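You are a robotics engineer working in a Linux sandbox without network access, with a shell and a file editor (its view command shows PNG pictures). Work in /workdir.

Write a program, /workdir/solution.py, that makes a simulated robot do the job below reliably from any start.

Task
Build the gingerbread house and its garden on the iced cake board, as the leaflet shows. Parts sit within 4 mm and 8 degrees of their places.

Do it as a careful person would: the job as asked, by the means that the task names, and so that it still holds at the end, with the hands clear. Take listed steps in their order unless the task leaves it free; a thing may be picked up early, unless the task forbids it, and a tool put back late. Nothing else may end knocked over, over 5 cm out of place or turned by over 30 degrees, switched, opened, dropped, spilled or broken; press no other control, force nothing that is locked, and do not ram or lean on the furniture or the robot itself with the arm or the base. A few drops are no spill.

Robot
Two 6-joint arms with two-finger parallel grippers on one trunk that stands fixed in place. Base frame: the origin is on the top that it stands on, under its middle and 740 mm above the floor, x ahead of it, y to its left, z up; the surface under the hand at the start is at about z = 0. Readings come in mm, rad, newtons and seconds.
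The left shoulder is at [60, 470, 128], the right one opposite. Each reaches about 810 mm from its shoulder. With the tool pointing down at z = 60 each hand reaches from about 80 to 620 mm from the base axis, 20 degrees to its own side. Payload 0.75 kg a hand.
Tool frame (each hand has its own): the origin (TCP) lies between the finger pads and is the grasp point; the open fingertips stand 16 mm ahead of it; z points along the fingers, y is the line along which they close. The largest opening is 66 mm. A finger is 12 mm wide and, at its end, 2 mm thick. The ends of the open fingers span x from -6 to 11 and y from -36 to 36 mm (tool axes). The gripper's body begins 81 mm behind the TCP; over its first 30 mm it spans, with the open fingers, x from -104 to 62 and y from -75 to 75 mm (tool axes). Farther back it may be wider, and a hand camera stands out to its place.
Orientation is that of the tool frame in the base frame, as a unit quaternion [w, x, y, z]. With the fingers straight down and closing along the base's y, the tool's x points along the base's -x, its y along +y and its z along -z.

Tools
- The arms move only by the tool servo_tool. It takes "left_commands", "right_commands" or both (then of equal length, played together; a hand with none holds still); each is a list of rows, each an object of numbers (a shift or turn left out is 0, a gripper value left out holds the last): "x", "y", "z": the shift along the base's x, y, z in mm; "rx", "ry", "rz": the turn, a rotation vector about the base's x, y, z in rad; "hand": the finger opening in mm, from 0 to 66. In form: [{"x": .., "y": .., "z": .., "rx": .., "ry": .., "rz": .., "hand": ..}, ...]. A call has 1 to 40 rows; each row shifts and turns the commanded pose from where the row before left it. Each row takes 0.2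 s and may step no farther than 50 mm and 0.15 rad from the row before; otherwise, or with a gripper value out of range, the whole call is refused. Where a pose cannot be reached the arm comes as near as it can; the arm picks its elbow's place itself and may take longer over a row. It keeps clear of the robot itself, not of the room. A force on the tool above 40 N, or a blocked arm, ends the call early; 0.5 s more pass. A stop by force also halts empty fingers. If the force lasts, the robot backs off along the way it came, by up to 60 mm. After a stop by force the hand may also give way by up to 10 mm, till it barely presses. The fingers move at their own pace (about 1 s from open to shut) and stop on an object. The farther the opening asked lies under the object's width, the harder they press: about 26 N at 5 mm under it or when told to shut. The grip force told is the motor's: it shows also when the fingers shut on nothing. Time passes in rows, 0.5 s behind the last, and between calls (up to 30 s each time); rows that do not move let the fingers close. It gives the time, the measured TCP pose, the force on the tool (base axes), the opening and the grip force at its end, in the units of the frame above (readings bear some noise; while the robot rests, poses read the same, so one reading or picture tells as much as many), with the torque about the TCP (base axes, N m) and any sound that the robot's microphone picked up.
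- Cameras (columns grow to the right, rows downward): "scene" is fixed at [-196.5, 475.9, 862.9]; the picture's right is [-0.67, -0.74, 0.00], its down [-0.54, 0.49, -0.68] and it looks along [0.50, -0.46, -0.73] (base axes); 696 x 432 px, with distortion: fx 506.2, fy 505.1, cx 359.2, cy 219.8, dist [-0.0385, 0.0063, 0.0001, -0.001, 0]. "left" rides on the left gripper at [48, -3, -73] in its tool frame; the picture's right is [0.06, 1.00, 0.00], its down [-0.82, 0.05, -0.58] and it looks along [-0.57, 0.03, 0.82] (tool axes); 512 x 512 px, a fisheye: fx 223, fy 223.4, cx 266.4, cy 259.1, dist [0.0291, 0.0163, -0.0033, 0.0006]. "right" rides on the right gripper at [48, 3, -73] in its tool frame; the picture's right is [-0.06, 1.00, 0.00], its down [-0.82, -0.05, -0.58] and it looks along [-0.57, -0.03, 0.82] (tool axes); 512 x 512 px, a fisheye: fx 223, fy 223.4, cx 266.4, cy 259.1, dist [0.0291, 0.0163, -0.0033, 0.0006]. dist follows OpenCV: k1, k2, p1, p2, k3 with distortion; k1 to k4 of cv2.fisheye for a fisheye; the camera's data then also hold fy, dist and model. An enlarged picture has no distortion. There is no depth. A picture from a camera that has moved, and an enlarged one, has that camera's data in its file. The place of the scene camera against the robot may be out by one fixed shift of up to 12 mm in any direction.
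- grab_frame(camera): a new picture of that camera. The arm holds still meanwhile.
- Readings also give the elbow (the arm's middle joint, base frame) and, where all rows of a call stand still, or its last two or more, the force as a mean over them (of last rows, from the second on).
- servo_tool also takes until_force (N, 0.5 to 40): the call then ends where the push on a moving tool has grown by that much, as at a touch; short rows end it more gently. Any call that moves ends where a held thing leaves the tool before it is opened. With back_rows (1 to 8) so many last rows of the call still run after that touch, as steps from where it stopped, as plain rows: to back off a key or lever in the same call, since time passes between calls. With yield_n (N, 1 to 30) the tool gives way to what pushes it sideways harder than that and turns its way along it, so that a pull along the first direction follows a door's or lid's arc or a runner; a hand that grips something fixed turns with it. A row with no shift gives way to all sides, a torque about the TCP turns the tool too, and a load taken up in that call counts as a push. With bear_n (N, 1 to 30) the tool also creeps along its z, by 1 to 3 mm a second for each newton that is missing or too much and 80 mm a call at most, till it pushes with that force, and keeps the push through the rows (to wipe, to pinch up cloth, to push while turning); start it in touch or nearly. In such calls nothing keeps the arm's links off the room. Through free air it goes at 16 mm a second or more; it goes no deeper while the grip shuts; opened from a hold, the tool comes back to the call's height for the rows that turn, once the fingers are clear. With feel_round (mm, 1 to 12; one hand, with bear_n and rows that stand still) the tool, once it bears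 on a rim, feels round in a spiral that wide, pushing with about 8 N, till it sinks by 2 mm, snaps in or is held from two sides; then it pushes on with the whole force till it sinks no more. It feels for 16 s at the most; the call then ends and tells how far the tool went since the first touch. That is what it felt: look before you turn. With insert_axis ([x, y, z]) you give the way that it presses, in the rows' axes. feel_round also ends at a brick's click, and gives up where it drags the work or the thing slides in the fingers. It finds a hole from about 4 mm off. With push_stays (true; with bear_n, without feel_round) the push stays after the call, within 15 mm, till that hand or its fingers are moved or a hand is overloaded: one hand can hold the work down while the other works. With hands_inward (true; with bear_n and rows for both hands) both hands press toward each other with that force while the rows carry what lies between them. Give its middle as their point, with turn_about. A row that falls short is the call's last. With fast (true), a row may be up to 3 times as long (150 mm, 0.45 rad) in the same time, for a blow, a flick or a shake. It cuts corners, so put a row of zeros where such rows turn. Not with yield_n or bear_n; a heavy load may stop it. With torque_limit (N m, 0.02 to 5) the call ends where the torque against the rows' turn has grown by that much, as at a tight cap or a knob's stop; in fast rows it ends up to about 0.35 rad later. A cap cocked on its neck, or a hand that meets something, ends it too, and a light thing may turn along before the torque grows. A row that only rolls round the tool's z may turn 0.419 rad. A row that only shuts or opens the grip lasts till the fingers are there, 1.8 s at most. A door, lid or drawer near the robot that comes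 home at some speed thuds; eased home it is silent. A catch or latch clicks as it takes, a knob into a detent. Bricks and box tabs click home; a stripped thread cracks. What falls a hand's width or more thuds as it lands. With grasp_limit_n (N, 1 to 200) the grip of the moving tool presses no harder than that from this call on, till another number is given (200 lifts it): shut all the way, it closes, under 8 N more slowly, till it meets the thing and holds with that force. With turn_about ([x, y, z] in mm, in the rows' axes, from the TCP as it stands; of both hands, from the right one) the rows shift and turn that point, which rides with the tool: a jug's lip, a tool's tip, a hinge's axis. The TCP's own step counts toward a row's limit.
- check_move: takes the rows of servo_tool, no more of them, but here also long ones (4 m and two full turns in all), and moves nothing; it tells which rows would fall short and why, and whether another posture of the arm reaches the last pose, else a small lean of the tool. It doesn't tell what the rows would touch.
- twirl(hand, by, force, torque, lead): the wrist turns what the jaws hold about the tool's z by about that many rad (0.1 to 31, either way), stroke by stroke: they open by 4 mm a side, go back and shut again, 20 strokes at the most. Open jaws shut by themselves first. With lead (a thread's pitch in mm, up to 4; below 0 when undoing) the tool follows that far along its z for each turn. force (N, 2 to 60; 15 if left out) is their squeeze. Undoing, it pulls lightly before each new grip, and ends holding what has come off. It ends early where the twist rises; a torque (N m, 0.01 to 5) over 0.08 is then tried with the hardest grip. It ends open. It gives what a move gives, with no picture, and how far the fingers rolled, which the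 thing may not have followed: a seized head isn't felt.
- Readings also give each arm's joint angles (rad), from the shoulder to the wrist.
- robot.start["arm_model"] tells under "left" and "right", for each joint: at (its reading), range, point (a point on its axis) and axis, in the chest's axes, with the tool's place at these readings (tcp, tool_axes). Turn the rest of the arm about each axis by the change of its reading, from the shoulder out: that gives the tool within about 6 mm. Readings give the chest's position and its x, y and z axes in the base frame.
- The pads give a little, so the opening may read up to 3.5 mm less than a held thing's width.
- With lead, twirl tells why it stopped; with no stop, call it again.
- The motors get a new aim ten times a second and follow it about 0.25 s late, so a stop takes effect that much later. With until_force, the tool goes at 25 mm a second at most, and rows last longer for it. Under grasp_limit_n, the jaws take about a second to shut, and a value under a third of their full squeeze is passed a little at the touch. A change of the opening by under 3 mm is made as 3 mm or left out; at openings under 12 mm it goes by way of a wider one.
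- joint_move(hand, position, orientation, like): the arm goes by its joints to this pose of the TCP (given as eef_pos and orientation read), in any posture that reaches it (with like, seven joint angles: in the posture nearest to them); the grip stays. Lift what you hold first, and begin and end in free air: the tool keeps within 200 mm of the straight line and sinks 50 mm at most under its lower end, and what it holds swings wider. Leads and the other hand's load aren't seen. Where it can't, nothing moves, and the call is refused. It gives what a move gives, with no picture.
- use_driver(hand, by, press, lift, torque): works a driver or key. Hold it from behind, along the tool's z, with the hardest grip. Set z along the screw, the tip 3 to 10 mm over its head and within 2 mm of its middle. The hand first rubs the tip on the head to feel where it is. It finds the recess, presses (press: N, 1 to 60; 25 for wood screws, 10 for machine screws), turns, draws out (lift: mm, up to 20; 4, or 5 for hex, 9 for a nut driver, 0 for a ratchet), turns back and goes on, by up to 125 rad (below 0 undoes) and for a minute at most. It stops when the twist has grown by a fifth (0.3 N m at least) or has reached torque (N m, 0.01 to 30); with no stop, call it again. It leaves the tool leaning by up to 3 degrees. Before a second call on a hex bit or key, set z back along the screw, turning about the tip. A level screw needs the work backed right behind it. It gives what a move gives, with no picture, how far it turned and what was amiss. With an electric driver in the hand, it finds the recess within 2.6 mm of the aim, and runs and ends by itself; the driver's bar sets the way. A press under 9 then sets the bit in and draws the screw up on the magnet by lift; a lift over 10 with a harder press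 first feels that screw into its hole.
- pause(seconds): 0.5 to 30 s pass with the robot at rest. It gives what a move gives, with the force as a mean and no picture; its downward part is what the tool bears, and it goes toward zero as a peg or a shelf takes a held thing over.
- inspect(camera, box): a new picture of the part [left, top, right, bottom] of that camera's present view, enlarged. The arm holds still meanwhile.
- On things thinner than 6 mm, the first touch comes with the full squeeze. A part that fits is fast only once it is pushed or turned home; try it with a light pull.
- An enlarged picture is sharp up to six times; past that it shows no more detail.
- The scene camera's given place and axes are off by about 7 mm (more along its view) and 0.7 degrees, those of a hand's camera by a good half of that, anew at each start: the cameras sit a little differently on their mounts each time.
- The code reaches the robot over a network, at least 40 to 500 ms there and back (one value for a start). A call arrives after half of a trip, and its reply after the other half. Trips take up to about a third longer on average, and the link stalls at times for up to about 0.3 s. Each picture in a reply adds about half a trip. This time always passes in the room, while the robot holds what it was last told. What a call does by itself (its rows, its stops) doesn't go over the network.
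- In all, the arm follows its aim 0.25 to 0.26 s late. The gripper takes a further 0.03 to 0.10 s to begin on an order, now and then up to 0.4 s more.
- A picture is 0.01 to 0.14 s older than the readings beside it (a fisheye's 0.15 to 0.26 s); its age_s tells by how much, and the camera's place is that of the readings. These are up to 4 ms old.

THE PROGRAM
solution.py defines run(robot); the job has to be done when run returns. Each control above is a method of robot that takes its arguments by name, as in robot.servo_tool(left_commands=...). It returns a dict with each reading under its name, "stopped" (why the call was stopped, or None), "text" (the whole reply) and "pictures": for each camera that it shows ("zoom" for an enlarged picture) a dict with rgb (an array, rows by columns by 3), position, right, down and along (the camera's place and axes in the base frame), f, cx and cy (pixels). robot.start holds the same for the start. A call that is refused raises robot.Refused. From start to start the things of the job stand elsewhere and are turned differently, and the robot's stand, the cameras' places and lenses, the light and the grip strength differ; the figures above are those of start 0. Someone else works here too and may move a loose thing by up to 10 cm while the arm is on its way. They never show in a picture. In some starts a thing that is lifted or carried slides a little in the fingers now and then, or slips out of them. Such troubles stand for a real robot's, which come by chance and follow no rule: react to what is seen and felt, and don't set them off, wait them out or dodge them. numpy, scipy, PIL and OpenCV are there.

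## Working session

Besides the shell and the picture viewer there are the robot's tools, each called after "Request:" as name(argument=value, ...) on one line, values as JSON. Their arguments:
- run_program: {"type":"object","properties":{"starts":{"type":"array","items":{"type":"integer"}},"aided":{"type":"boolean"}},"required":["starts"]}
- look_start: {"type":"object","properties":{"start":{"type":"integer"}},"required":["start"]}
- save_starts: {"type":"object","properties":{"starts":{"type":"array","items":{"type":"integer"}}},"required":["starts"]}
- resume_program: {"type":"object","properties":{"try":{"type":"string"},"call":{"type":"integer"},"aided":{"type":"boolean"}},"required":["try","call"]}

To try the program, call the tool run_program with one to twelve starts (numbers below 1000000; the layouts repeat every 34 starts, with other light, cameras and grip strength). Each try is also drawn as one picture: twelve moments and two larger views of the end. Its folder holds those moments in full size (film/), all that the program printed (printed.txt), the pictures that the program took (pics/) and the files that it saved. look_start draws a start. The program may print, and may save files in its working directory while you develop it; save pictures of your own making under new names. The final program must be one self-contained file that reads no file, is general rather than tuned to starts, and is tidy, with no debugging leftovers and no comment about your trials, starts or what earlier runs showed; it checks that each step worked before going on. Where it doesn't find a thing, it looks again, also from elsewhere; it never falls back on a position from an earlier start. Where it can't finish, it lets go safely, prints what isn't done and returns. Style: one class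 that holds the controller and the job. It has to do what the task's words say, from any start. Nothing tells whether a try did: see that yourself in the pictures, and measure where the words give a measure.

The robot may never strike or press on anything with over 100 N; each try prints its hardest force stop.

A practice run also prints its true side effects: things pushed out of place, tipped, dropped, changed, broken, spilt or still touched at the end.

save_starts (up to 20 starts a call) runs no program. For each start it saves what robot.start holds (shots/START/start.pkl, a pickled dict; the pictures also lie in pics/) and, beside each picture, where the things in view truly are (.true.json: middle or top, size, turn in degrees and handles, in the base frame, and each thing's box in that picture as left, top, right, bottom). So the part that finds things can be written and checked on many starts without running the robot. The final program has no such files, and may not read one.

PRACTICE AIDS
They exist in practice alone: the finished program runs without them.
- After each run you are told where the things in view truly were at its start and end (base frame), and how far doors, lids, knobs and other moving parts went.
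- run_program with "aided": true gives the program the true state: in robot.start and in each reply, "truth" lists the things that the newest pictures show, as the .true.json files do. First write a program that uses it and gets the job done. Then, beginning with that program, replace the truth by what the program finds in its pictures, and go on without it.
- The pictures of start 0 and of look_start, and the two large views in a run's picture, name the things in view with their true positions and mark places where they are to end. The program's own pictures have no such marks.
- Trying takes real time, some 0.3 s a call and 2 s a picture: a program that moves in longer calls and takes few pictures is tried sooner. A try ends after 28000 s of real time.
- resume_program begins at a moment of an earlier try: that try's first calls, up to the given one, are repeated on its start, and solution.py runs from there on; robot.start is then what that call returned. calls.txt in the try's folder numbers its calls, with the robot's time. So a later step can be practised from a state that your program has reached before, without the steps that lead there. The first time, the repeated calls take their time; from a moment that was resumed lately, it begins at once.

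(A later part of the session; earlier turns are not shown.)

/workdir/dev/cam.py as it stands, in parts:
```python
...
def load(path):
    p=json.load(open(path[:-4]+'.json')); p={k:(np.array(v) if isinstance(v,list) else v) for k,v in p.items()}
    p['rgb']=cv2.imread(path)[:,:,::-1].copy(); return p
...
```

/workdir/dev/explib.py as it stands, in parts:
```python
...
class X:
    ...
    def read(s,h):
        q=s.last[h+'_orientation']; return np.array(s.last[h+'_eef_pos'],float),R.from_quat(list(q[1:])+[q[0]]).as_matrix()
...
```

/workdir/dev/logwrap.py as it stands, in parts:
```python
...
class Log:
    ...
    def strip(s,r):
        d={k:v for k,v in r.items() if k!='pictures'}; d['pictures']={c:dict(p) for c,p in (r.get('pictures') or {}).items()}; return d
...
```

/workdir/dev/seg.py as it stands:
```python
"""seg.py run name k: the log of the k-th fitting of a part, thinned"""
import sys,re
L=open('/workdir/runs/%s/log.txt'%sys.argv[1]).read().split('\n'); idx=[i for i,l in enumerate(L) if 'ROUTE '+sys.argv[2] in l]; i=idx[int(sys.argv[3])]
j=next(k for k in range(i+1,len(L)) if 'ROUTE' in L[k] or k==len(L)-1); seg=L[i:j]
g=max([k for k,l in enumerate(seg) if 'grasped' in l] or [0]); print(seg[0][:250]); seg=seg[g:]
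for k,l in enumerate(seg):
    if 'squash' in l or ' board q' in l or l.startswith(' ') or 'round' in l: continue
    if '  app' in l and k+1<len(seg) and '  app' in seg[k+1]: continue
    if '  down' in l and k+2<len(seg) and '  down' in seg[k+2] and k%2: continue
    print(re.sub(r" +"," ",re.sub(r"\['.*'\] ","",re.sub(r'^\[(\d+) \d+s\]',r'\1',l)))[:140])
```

Request:
run_program(starts=[20,21,22,23,24,25,26,27], aided=false)

```text
start 20: the program ran to its end; ended at 2490 s after 1559 calls; force stops 0; side effects: none; picture: runs/023_start20/film.png
truly, at the start (base frame, mm): iced cake board middle [310.0, -40.0, 15.0], turned -90.0 degrees; doorway gable middle [425.0, 340.0, 64.0], turned -91.0 degrees; gingerbread wall middle [360.0, 341.0, 40.0], turned -91.0 degrees; gingerbread roof middle [272.0, 315.0, 22.0], turned -179.0 degrees; window gable middle [424.0, 196.0, 64.0], turned -91.0 degrees; gingerbread wall middle [359.0, 197.0, 40.0], turned -91.0 degrees; gingerbread roof middle [140.0, 164.0, 19.0], turned -171.0 degrees; split-top tree biscuit middle [360.0, -255.0, 41.0], turned -90.0 degrees; pointed tree biscuit middle [425.0, -255.0, 46.0], turned -90.0 degrees; gingerbread fence middle [285.0, -258.0, 27.0], turned -90.0 degrees; candy cane middle [360.0, -447.0, 46.0], turned -90.0 degrees; split-top tree biscuit middle [360.0, -345.0, 41.0], turned -90.0 degrees; pointed tree biscuit middle [425.0, -345.0, 46.0], turned -90.0 degrees; gingerbread fence middle [285.0, -353.0, 27.0], turned -90.0 degrees; candy cane middle [425.0, -447.0, 46.0], turned -90.0 degrees; chocolate door biscuit middle [215.0, -255.0, 32.0], turned -90.0 degrees
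truly, at the end (base frame, mm): iced cake board middle [310.0, -39.0, 15.0], turned -90.0 degrees; doorway gable middle [315.0, -39.0, 68.0], turned -90.0 degrees; gingerbread wall middle [355.0, -79.0, 44.0], turned -180.0 degrees; gingerbread roof middle [356.0, 1.0, 100.0], turned -180.0 degrees; window gable middle [395.0, -39.0, 68.0], turned -90.0 degrees; gingerbread wall middle [355.0, 1.0, 44.0], turned -180.0 degrees; gingerbread roof middle [356.0, -79.0, 100.0], turned 0.0 degrees; split-top tree biscuit middle [360.0, 63.0, 45.0], turned 0.0 degrees; pointed tree biscuit middle [360.0, 63.0, 50.0], turned -91.0 degrees; gingerbread fence middle [212.0, -119.0, 31.0], turned -90.0 degrees; candy cane middle [212.0, -1.0, 50.0], turned 90.0 degrees; split-top tree biscuit middle [361.0, -142.0, 45.0], turned -180.0 degrees; pointed tree biscuit middle [361.0, -142.0, 50.0], turned 90.0 degrees; gingerbread fence middle [213.0, 41.0, 31.0], turned 90.0 degrees; candy cane middle [212.0, -78.0, 50.0], turned -90.0 degrees; chocolate door biscuit middle [286.0, -18.0, 36.0], turned 0.0 degrees
pointed tree: the pointed tree does not go in
pointed tree: there is no room for the fingers as they hold the pointed tree
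The house and its garden are built.
17 placed 1559 calls 338 pics 3367 s 388 MB

start 21: the program ran to its end; ended at 3749 s after 1705 calls; force stops 0; side effects: none; picture: runs/023_start21/film.png
truly, at the start (base frame, mm): iced cake board middle [310.0, 10.0, 15.0], turned -90.0 degrees; doorway gable middle [424.0, 382.0, 64.0], turned -90.0 degrees; gingerbread wall middle [359.0, 381.0, 40.0], turned -90.0 degrees; gingerbread roof middle [217.0, 381.0, 22.0], turned -138.0 degrees; window gable middle [425.0, 238.0, 64.0], turned -90.0 degrees; gingerbread wall middle [360.0, 237.0, 40.0], turned -90.0 degrees; gingerbread roof middle [273.0, 237.0, 22.0], turned 170.0 degrees; split-top tree biscuit middle [360.0, -205.0, 41.0], turned -90.0 degrees; pointed tree biscuit middle [425.0, -205.0, 46.0], turned -90.0 degrees; gingerbread fence middle [285.0, -208.0, 27.0], turned -90.0 degrees; candy cane middle [360.0, -397.0, 46.0], turned -90.0 degrees; split-top tree biscuit middle [360.0, -295.0, 41.0], turned -90.0 degrees; pointed tree biscuit middle [425.0, -295.0, 46.0], turned -90.0 degrees; gingerbread fence middle [285.0, -303.0, 27.0], turned -90.0 degrees; candy cane middle [425.0, -397.0, 46.0], turned -90.0 degrees; chocolate door biscuit middle [215.0, -205.0, 32.0], turned -90.0 degrees
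truly, at the end (base frame, mm): iced cake board middle [310.0, 10.0, 15.0], turned -90.0 degrees; doorway gable middle [315.0, 10.0, 68.0], turned 90.0 degrees; gingerbread wall middle [356.0, -30.0, 44.0], turned -180.0 degrees; gingerbread roof middle [355.0, 50.0, 100.0], turned 180.0 degrees; window gable middle [395.0, 10.0, 68.0], turned 90.0 degrees; gingerbread wall middle [356.0, 50.0, 44.0], turned 180.0 degrees; gingerbread roof middle [355.0, -30.0, 100.0], turned 0.0 degrees; split-top tree biscuit middle [361.0, 111.0, 45.0], turned 0.0 degrees; pointed tree biscuit middle [361.0, 110.0, 50.0], turned -89.0 degrees; gingerbread fence middle [212.0, -69.0, 31.0], turned 91.0 degrees; candy cane middle [213.0, 49.0, 50.0], turned 87.0 degrees; split-top tree biscuit middle [361.0, -91.0, 45.0], turned 180.0 degrees; pointed tree biscuit middle [361.0, -91.0, 50.0], turned 91.0 degrees; gingerbread fence middle [213.0, 91.0, 31.0], turned 90.0 degrees; candy cane middle [213.0, -29.0, 50.0], turned -89.0 degrees; chocolate door biscuit middle [285.0, 31.0, 36.0], turned 2.0 degrees
door: the door is not where it was
door: the door is not where it was
roof: a move was stopped: stopped in row 6 (left hand): the held thing left the tool; the commanded pose is now the measured one
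The house and its garden are built.
17 placed 1705 calls 527 pics 4571 s 1298 MB

start 22: the program ran to its end; ended at 2416 s after 1235 calls; force stops 0; side effects: none; picture: runs/023_start22/film.png
truly, at the start (base frame, mm): iced cake board middle [325.0, 12.0, 15.0], turned -92.0 degrees; doorway gable middle [425.0, 392.0, 64.0], turned -90.0 degrees; gingerbread wall middle [360.0, 392.0, 40.0], turned -90.0 degrees; gingerbread roof middle [259.0, 413.0, 22.0], turned -146.0 degrees; window gable middle [425.0, 248.0, 64.0], turned -90.0 degrees; gingerbread wall middle [360.0, 248.0, 40.0], turned -90.0 degrees; gingerbread roof middle [191.0, 246.0, 22.0], turned 73.0 degrees; split-top tree biscuit middle [360.0, -205.0, 41.0], turned -90.0 degrees; pointed tree biscuit middle [425.0, -205.0, 46.0], turned -90.0 degrees; gingerbread fence middle [285.0, -208.0, 27.0], turned -90.0 degrees; candy cane middle [360.0, -397.0, 46.0], turned -90.0 degrees; split-top tree biscuit middle [360.0, -295.0, 41.0], turned -90.0 degrees; pointed tree biscuit middle [425.0, -295.0, 46.0], turned -90.0 degrees; gingerbread fence middle [285.0, -303.0, 27.0], turned -90.0 degrees; candy cane middle [425.0, -397.0, 46.0], turned -90.0 degrees; chocolate door biscuit middle [215.0, -205.0, 32.0], turned -90.0 degrees
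truly, at the end (base frame, mm): iced cake board middle [327.0, 13.0, 15.0], turned -93.0 degrees; doorway gable middle [332.0, 12.0, 68.0], turned 87.0 degrees; gingerbread wall middle [373.0, 49.0, 44.0], turned -3.0 degrees; gingerbread roof middle [374.0, 50.0, 100.0], turned 177.0 degrees; window gable middle [412.0, 9.0, 68.0], turned -92.0 degrees; gingerbread wall middle [370.0, -30.0, 44.0], turned 177.0 degrees; gingerbread roof middle [371.0, -29.0, 100.0], turned -3.0 degrees; split-top tree biscuit middle [372.0, -91.0, 45.0], turned 177.0 degrees; pointed tree biscuit middle [373.0, -90.0, 50.0], turned 87.0 degrees; gingerbread fence middle [226.0, -62.0, 31.0], turned 87.0 degrees; candy cane middle [230.0, 56.0, 50.0], turned 88.0 degrees; split-top tree biscuit middle [382.0, 111.0, 45.0], turned 177.0 degrees; pointed tree biscuit middle [383.0, 110.0, 50.0], turned -93.0 degrees; gingerbread fence middle [232.0, 96.0, 31.0], turned 88.0 degrees; candy cane middle [227.0, -22.0, 50.0], turned -94.0 degrees; chocolate door biscuit middle [303.0, 35.0, 36.0], turned -3.0 degrees
wall: there is no room for the fingers as they hold the wall
The house and its garden are built.
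17 placed 1235 calls 285 pics 2920 s 406 MB

start 23: the program ran to its end; ended at 2305 s after 1160 calls; force stops 0; side effects: none; picture: runs/023_start23/film.png
truly, at the start (base frame, mm): iced cake board middle [287.0, -63.0, 15.0], turned -176.0 degrees; doorway gable middle [428.0, 350.0, 64.0], turned -90.0 degrees; gingerbread wall middle [363.0, 350.0, 40.0], turned -90.0 degrees; gingerbread roof middle [252.0, 362.0, 22.0], turned 33.0 degrees; window gable middle [428.0, 206.0, 64.0], turned -90.0 degrees; gingerbread wall middle [363.0, 206.0, 40.0], turned -90.0 degrees; gingerbread roof middle [237.0, 156.0, 22.0], turned 37.0 degrees; split-top tree biscuit middle [361.0, -258.0, 41.0], turned -89.0 degrees; pointed tree biscuit middle [426.0, -257.0, 46.0], turned -89.0 degrees; gingerbread fence middle [286.0, -262.0, 27.0], turned -89.0 degrees; candy cane middle [363.0, -450.0, 46.0], turned -89.0 degrees; split-top tree biscuit middle [362.0, -348.0, 41.0], turned -89.0 degrees; pointed tree biscuit middle [427.0, -347.0, 46.0], turned -89.0 degrees; gingerbread fence middle [287.0, -357.0, 27.0], turned -89.0 degrees; candy cane middle [428.0, -449.0, 46.0], turned -89.0 degrees; chocolate door biscuit middle [216.0, -259.0, 32.0], turned -89.0 degrees
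truly, at the end (base frame, mm): iced cake board middle [287.0, -62.0, 15.0], turned -176.0 degrees; doorway gable middle [288.0, -67.0, 68.0], turned 4.0 degrees; gingerbread wall middle [251.0, -110.0, 44.0], turned 94.0 degrees; gingerbread roof middle [330.0, -104.0, 100.0], turned 94.0 degrees; window gable middle [293.0, -146.0, 68.0], turned 4.0 degrees; gingerbread wall middle [331.0, -104.0, 44.0], turned -87.0 degrees; gingerbread roof middle [251.0, -109.0, 100.0], turned -86.0 degrees; split-top tree biscuit middle [189.0, -119.0, 45.0], turned 94.0 degrees; pointed tree biscuit middle [190.0, -118.0, 50.0], turned 4.0 degrees; gingerbread fence middle [200.0, 30.0, 31.0], turned 4.0 degrees; candy cane middle [242.0, 32.0, 50.0], turned -175.0 degrees; split-top tree biscuit middle [393.0, -105.0, 45.0], turned -86.0 degrees; pointed tree biscuit middle [393.0, -104.0, 50.0], turned 4.0 degrees; gingerbread fence middle [361.0, 41.0, 31.0], turned 4.0 degrees; candy cane middle [319.0, 38.0, 50.0], turned 5.0 degrees; chocolate door biscuit middle [307.0, -36.0, 36.0], turned -88.0 degrees
The house and its garden are built.
17 placed 1160 calls 283 pics 2822 s 464 MB

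start 24: the program ran to its end; ended at 2835 s after 1304 calls; force stops 0; side effects: none; picture: runs/023_start24/film.png
truly, at the start (base frame, mm): iced cake board middle [280.0, 10.0, 15.0], turned -85.0 degrees; doorway gable middle [425.0, 392.0, 64.0], turned -90.0 degrees; gingerbread wall middle [360.0, 392.0, 40.0], turned -90.0 degrees; gingerbread roof middle [245.0, 392.0, 22.0], turned -90.0 degrees; window gable middle [425.0, 248.0, 64.0], turned -90.0 degrees; gingerbread wall middle [360.0, 248.0, 40.0], turned -90.0 degrees; gingerbread roof middle [208.0, 229.0, 22.0], turned -169.0 degrees; split-top tree biscuit middle [360.0, -205.0, 41.0], turned -90.0 degrees; pointed tree biscuit middle [425.0, -205.0, 46.0], turned -90.0 degrees; gingerbread fence middle [285.0, -208.0, 27.0], turned -90.0 degrees; candy cane middle [360.0, -397.0, 46.0], turned -90.0 degrees; split-top tree biscuit middle [360.0, -295.0, 41.0], turned -90.0 degrees; pointed tree biscuit middle [425.0, -295.0, 46.0], turned -90.0 degrees; gingerbread fence middle [285.0, -303.0, 27.0], turned -90.0 degrees; candy cane middle [425.0, -397.0, 46.0], turned -90.0 degrees; chocolate door biscuit middle [215.0, -205.0, 32.0], turned -90.0 degrees
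truly, at the end (base frame, mm): iced cake board middle [280.0, 11.0, 15.0], turned -85.0 degrees; doorway gable middle [285.0, 11.0, 68.0], turned 95.0 degrees; gingerbread wall middle [321.0, 54.0, 44.0], turned 5.0 degrees; gingerbread roof middle [329.0, -25.0, 99.0], turned 5.0 degrees; window gable middle [364.0, 18.0, 68.0], turned 95.0 degrees; gingerbread wall middle [328.0, -25.0, 44.0], turned 5.0 degrees; gingerbread roof middle [322.0, 55.0, 100.0], turned -175.0 degrees; split-top tree biscuit middle [321.0, 117.0, 45.0], turned 5.0 degrees; pointed tree biscuit middle [321.0, 117.0, 50.0], turned -84.0 degrees; gingerbread fence middle [189.0, -77.0, 31.0], turned -85.0 degrees; candy cane middle [179.0, 41.0, 50.0], turned 95.0 degrees; split-top tree biscuit middle [339.0, -86.0, 45.0], turned -175.0 degrees; pointed tree biscuit middle [339.0, -85.0, 50.0], turned -85.0 degrees; gingerbread fence middle [175.0, 82.0, 31.0], turned 95.0 degrees; candy cane middle [186.0, -36.0, 50.0], turned -84.0 degrees; chocolate door biscuit middle [254.0, 29.0, 36.0], turned 5.0 degrees
door: the door does not sit in its place
split-top tree: the fingers do not get round the split-top tree
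The house and its garden are built.
17 placed 1304 calls 312 pics 3352 s 584 MB

start 25: the program ran to its end; ended at 2342 s after 1188 calls; force stops 0; side effects: house roof1 broken; picture: runs/023_start25/film.png
truly, at the start (base frame, mm): iced cake board middle [324.0, -46.0, 15.0], turned -93.0 degrees; doorway gable middle [434.0, 359.0, 64.0], turned -89.0 degrees; gingerbread wall middle [369.0, 358.0, 40.0], turned -89.0 degrees; gingerbread roof middle [238.0, 327.0, 22.0], turned 179.0 degrees; window gable middle [435.0, 215.0, 64.0], turned -89.0 degrees; gingerbread wall middle [370.0, 214.0, 40.0], turned -89.0 degrees; gingerbread roof middle [209.0, 210.0, 22.0], turned -87.0 degrees; split-top tree biscuit middle [360.0, -255.0, 41.0], turned -90.0 degrees; pointed tree biscuit middle [425.0, -255.0, 46.0], turned -90.0 degrees; gingerbread fence middle [285.0, -258.0, 27.0], turned -90.0 degrees; candy cane middle [360.0, -447.0, 46.0], turned -90.0 degrees; split-top tree biscuit middle [360.0, -345.0, 41.0], turned -90.0 degrees; pointed tree biscuit middle [425.0, -345.0, 46.0], turned -90.0 degrees; gingerbread fence middle [285.0, -353.0, 27.0], turned -90.0 degrees; candy cane middle [425.0, -447.0, 46.0], turned -90.0 degrees; chocolate door biscuit middle [215.0, -255.0, 32.0], turned -90.0 degrees
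truly, at the end (base frame, mm): iced cake board middle [324.0, -46.0, 15.0], turned -93.0 degrees; doorway gable middle [329.0, -46.0, 68.0], turned -93.0 degrees; gingerbread wall middle [367.0, -87.0, 44.0], turned -3.0 degrees; gingerbread roof middle [372.0, -9.0, 100.0], turned 177.0 degrees; window gable middle [409.0, -50.0, 68.0], turned -93.0 degrees; gingerbread wall middle [371.0, -9.0, 44.0], turned 177.0 degrees; gingerbread roof middle [368.0, -87.0, 99.0], turned -2.0 degrees; split-top tree biscuit middle [370.0, -150.0, 45.0], turned -3.0 degrees; pointed tree biscuit middle [369.0, -150.0, 50.0], turned 87.0 degrees; gingerbread fence middle [222.0, -120.0, 31.0], turned 87.0 degrees; candy cane middle [225.0, -80.0, 50.0], turned -93.0 degrees; split-top tree biscuit middle [380.0, 53.0, 45.0], turned 177.0 degrees; pointed tree biscuit middle [380.0, 53.0, 50.0], turned -94.0 degrees; gingerbread fence middle [231.0, 39.0, 31.0], turned -93.0 degrees; candy cane middle [228.0, -2.0, 50.0], turned 87.0 degrees; chocolate door biscuit middle [301.0, -24.0, 36.0], turned -3.0 degrees
The house and its garden are built.
17 placed 1188 calls 279 pics 2824 s 466 MB

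start 26: the program ran to its end; ended at 2047 s after 1194 calls; force stops 0; side effects: none; picture: runs/023_start26/film.png
truly, at the start (base frame, mm): iced cake board middle [310.0, 21.0, 15.0], turned -89.0 degrees; doorway gable middle [426.0, 401.0, 64.0], turned -91.0 degrees; gingerbread wall middle [361.0, 402.0, 40.0], turned -91.0 degrees; gingerbread roof middle [246.0, 405.0, 22.0], turned -91.0 degrees; window gable middle [423.0, 257.0, 64.0], turned -91.0 degrees; gingerbread wall middle [358.0, 258.0, 40.0], turned -91.0 degrees; gingerbread roof middle [230.0, 275.0, 22.0], turned -3.0 degrees; split-top tree biscuit middle [360.0, -205.0, 41.0], turned -90.0 degrees; pointed tree biscuit middle [425.0, -205.0, 46.0], turned -90.0 degrees; gingerbread fence middle [285.0, -208.0, 27.0], turned -90.0 degrees; candy cane middle [360.0, -397.0, 46.0], turned -90.0 degrees; split-top tree biscuit middle [360.0, -295.0, 41.0], turned -90.0 degrees; pointed tree biscuit middle [425.0, -295.0, 46.0], turned -90.0 degrees; gingerbread fence middle [285.0, -303.0, 27.0], turned -90.0 degrees; candy cane middle [425.0, -397.0, 46.0], turned -90.0 degrees; chocolate door biscuit middle [215.0, -205.0, 32.0], turned -90.0 degrees
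truly, at the end (base frame, mm): iced cake board middle [310.0, 23.0, 15.0], turned -89.0 degrees; doorway gable middle [315.0, 23.0, 68.0], turned 91.0 degrees; gingerbread wall middle [355.0, 64.0, 44.0], turned 1.0 degrees; gingerbread roof middle [355.0, -16.0, 100.0], turned 1.0 degrees; window gable middle [395.0, 25.0, 68.0], turned -89.0 degrees; gingerbread wall middle [356.0, -16.0, 44.0], turned -179.0 degrees; gingerbread roof middle [354.0, 64.0, 100.0], turned -179.0 degrees; split-top tree biscuit middle [359.0, 125.0, 45.0], turned 1.0 degrees; pointed tree biscuit middle [363.0, -77.0, 50.0], turned 91.0 degrees; gingerbread fence middle [213.0, -58.0, 31.0], turned -90.0 degrees; candy cane middle [212.0, -17.0, 50.0], turned -90.0 degrees; split-top tree biscuit middle [362.0, -77.0, 45.0], turned -179.0 degrees; pointed tree biscuit middle [360.0, 124.0, 50.0], turned 92.0 degrees; gingerbread fence middle [211.0, 101.0, 31.0], turned 91.0 degrees; candy cane middle [211.0, 61.0, 50.0], turned 91.0 degrees; chocolate door biscuit middle [285.0, 44.0, 36.0], turned 2.0 degrees
The house and its garden are built.
17 placed 1194 calls 271 pics 2571 s 395 MB

start 27: the program ran to its end; ended at 1934 s after 1147 calls; force stops 0; side effects: none; picture: runs/023_start27/film.png
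truly, at the start (base frame, mm): iced cake board middle [323.0, -45.0, 15.0], turned -87.0 degrees; doorway gable middle [425.0, 342.0, 64.0], turned -90.0 degrees; gingerbread wall middle [360.0, 342.0, 40.0], turned -90.0 degrees; gingerbread roof middle [265.0, 339.0, 22.0], turned 83.0 degrees; window gable middle [425.0, 198.0, 64.0], turned -90.0 degrees; gingerbread wall middle [360.0, 198.0, 40.0], turned -90.0 degrees; gingerbread roof middle [157.0, 199.0, 21.0], turned 16.0 degrees; split-top tree biscuit middle [360.0, -255.0, 41.0], turned -90.0 degrees; pointed tree biscuit middle [425.0, -255.0, 46.0], turned -90.0 degrees; gingerbread fence middle [285.0, -258.0, 27.0], turned -90.0 degrees; candy cane middle [360.0, -447.0, 46.0], turned -90.0 degrees; split-top tree biscuit middle [360.0, -345.0, 41.0], turned -90.0 degrees; pointed tree biscuit middle [425.0, -345.0, 46.0], turned -90.0 degrees; gingerbread fence middle [285.0, -353.0, 27.0], turned -90.0 degrees; candy cane middle [425.0, -447.0, 46.0], turned -90.0 degrees; chocolate door biscuit middle [215.0, -255.0, 32.0], turned -90.0 degrees
truly, at the end (base frame, mm): iced cake board middle [323.0, -45.0, 15.0], turned -87.0 degrees; doorway gable middle [328.0, -44.0, 68.0], turned 92.0 degrees; gingerbread wall middle [370.0, -82.0, 44.0], turned 2.0 degrees; gingerbread roof middle [368.0, -2.0, 100.0], turned -178.0 degrees; window gable middle [408.0, -41.0, 68.0], turned 92.0 degrees; gingerbread wall middle [367.0, -3.0, 44.0], turned 2.0 degrees; gingerbread roof middle [371.0, -82.0, 100.0], turned 2.0 degrees; split-top tree biscuit middle [369.0, 60.0, 45.0], turned -177.0 degrees; pointed tree biscuit middle [379.0, -144.0, 50.0], turned 93.0 degrees; gingerbread fence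 middle [229.0, -129.0, 31.0], turned 93.0 degrees; candy cane middle [224.0, -10.0, 50.0], turned 92.0 degrees; split-top tree biscuit middle [379.0, -144.0, 45.0], turned -177.0 degrees; pointed tree biscuit middle [369.0, 60.0, 50.0], turned -87.0 degrees; gingerbread fence middle [222.0, 32.0, 31.0], turned 93.0 degrees; candy cane middle [228.0, -88.0, 50.0], turned -86.0 degrees; chocolate door biscuit middle [298.0, -24.0, 36.0], turned 3.0 degrees
The house and its garden are built.
17 placed 1147 calls 266 pics 2426 s 418 MB
```

```bash
cd /workdir; cat > dev/forces.py <<'P'
"""forces.py runs: per part, the highest force read"""
import sys,pickle,re,numpy as np,glob
for run in sys.argv[1:]:
    rows=pickle.load(open(run+'/rows.pkl','rb')); log=open(run+'/log.txt').read()
    marks=[(int(n),nm.strip()) for n,nm in re.findall(r'\[(\d+) \d+s\] ROUTE (.*?)\[',log)]+[(len(rows),'')]
    out=[]
    for (a,nm),(b,_) in zip(marks,marks[1:]):
        f=[(np.linalg.norm(r[2][h+'_ft_force']),k+1,h[0]) for k,r in enumerate(rows[a:b],a) for h in ('left','right') if h+'_ft_force' in r[2] and r[2][h+'_grasp_force']>1]
        if f: out.append('%s %.0f%s'%(nm[:2],max(f)[0],'@%d'%max(f)[1] if max(f)[0]>25 else ''))
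    print(run[-12:],', '.join(out))
P
python3 dev/forces.py runs/023_start*; cd dev; python3 seg.py 023_start25 roof 0 | head -70
```

```text
/023_start20 wi 23, do 23, wa 17, wa 30@291, do 19, ro 18, ro 19, ch 25, sp 18, sp 31@658, po 19, po 19, po 15, po 29@1156, fe 17, fe 24, lo 19, ca 17, ca 18
/023_start21 wi 26@221, do 22, wa 21, wa 18, do 18, ro 16, ro 29@929, ro 17, ch 26@1033, sp 20, sp 15, po 17, po 15, fe 18, fe 16, lo 15, ca 17, ca 22
/023_start22 wi 27@98, do 27@152, wa 17, wa 27@270, wa 22, do 21, ro 15, ro 18, ch 12, sp 18, sp 17, po 17, po 13, fe 19, fe 23, lo 14, ca 19, ca 26@1184
/023_start23 wi 14, do 31@182, wa 22, wa 20, do 25, ro 22, ro 24, ch 14, sp 20, sp 18, po 23, po 17, fe 21, fe 27@950, lo 20, ca 23, ca 24
/023_start24 wi 29@99, do 21, wa 32@216, wa 21, do 19, do 15, ro 20, ro 16, ch 16, sp 20, sp 33@783, po 19, po 19, fe 21, fe 27@1089, lo 21, ca 16, ca 22
/023_start25 wi 23, do 28@151, wa 21, wa 33@308, do 15, ro 25@480, ro 24, ch 19, sp 19, sp 27@692, po 20, po 25@846, fe 20, fe 21, lo 16, ca 20, ca 17
/023_start26 wi 23, do 26@162, wa 34@207, wa 24, do 23, ro 29@421, ro 16, ch 29@515, sp 19, sp 13, po 20, po 24, fe 16, fe 28@958, lo 20, ca 19, ca 23
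/023_start27 wi 26@98, do 27@169, wa 25, wa 32@310, do 16, ro 24, ro 20, ch 21, sp 20, sp 26@625, po 19, po 32@810, fe 17, fe 15, lo 19, ca 13, ca 20
[403 1021s] ROUTE roof [('right', array([-0.,  0., 16.]), array([-0.61,  0.35, -0.71])), ('left', array([12., 28.,  3.]), array([-0.26, -0.97, -0.  ]))] 14.090831599155356
447 grasped 5.1 7.0 [-0.1 -0.21 -2.31] [-0.23 0.02 -0.01]
450 way right 1 [ 17. -14. 98. -0. 96. 17.]
451 way left 2 [ 42. 40. 57. 52. 72. -156.]
452 way right 1 [ 32. 11. 97. 38. 65. -45.]
455 see lr roof q0.77 moved [ 0.3 -0.7 1.1] [-0.2 -0.4 0.7] 
457 see lr window gable q0.74 moved [ 0.1 -0.2 0.1] [ 0. -0. 0.] 
457 see lr doorway gable q0.61 moved [0.1 0. 0. ] [0. 0. 0.1] 
457 see lr roof q0.76 moved [-0. -0. -0.] [ 0. -0. -0.] 
459 app 0.69 lost 0.0 [ 0.41 -1.11 0.73] [-0.23 0.21 -0.15] [-16.3, 16.0, 0.3]
461 see lr window gable q0.76 moved [ 0. -0. -0.] [-0. -0. 0.] 
461 see lr doorway gable q0.62 moved [ 0. 0. -0.] [0. 0. 0.] 
461 see lr roof q0.79 moved [-0.1 -0.1 -0. ] [ 0.1 -0. 0. ] 
461 ROOM roof 7.012245371877227
475 app 0.44 lost 0.0 [-0.33 0.18 -0.11] [-0.13 0.15 -0.12] [5.1, -2.7, 0.5]
476 down lost 4.7 h 20.5 [-1.19 2.88 -1.91] [ 0.18 0.47 -0.2 ] [-17.1, 15.3, 0.0]
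479 see lr window gable q0.73 moved [-0.2 0.5 -0.1] [-0.2 -0.2 0.1] 
479 see lr doorway gable q0.62 moved [0.2 0.1 0. ] [-0.3 0. 0.1] 
479 see lr roof q0.80 moved [ 0. -0. -0.1] [ 0.1 -0.1 -0. ] 
479 DOWN 0 True height 18.3 top 18.3
480 down lost 1.3 h 10.2 [-0.55 -2.71 1.86] [-0.59 0.6 0.23] [17.9, -17.9, 1.0]
481 down lost 0.0 h 4.6 [ 0.25 -0.64 0.42] [-0.41 -0.11 -0.21] [-1.3, 0.0, -0.7]
482 down lost 0.0 h -1.2 [-0.57 -0.07 0.07] [-0.3 0. -0.2] [17.2, -16.2, 0.2]
490 app -0.16 lost 1.2 [ 0.57 -0.4 0.25] [-0.26 0.01 -0.06] [5.5, -3.2, 3.8]
492 see lr window gable q0.76 moved [0.1 0.2 0. ] [ 0. 0.1 -0.1] 
492 see lr doorway gable q0.66 moved [-0. 0.5 -0. ] [ 0.1 0. -0.1] 
492 see lr roof q0.80 moved [-0. 0. 0.1] [ 0.1 -0. 0. ] 
492 ROOM roof 6.596366502751638
496 app -0.04 lost 0.0 [-0.02 0.27 -0.18] [0.31 0.32 0.05] [2.1, 0.1, 3.8]
497 down lost 0.0 h 14.3 [-1.01 0.26 -0.14] [ 0.27 0.09 -0.22] [-0.1, 1.5, 1.8]
499 down lost 0.0 h 7.7 [ 0.11 -1.18 0.8 ] [ 0.04 -0.14 -0.17] [-9.6, 11.4, 0.8]
501 down lost 0.0 h 2.1 [-0.96 0.97 -0.62] [ 0.22 0.03 -0.05] [-14.8, 16.1, -0.4]
502 down lost 0.6 h 1.1 [-0.35 1.22 -0.82] [ 0.33 -0.19 -0.22] [-4.2, 7.9, 3.1]
503 down lost 1.6 h 0.4 [-0.64 1.73 -1.15] [ 0.56 -0.06 -0.17] [-0.6, 4.2, 6.5]
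506 see lr window gable q0.69 moved [-0. -0.3 0.1] [0.9 0.8 0.2] 
506 see lr doorway gable q0.66 moved [-0.1 -0.1 -0.1] [ 0.2 0.2 -0.1] 
506 see lr roof q0.82 moved [ 0. -0.4 0.1] [-0.2 0.2 -0. ] 
506 DOWN 1 True height -0.7 top 0.7
511 see lr window gable q0.76 moved [ 0.1 -0.2 -0.1] [-0.8 -0.6 0.1] 
511 see lr doorway gable q0.68 moved [-0.1 -0.5 0.2] [ 0.4 -0.2 0.3] 
511 see lr roof q0.83 moved [-0.7 1.9 -0.5] [ 0.4 -0. 0.2] 
511 PLACED roof attempt 1 True miss 0.87 mm 0.40 deg
```

```bash
cd /workdir; ls runs | tail -20; wc -l src/*.py
```

```text
021_start146
021_start150
021_start152
021_start154
022_start170
022_start171
022_start173
022_start177
022_start178
022_start181
022_start184
022_start189
023_start20
023_start21
023_start22
023_start23
023_start24
023_start25
023_start26
023_start27
    72 src/arm.py
   248 src/find.py
   230 src/geo.py
     5 src/head.py
   894 src/job.py
   194 src/kit.py
     4 src/main.py
   272 src/plan.py
   194 src/vision.py
   182 src/world.py
  2295 total
```

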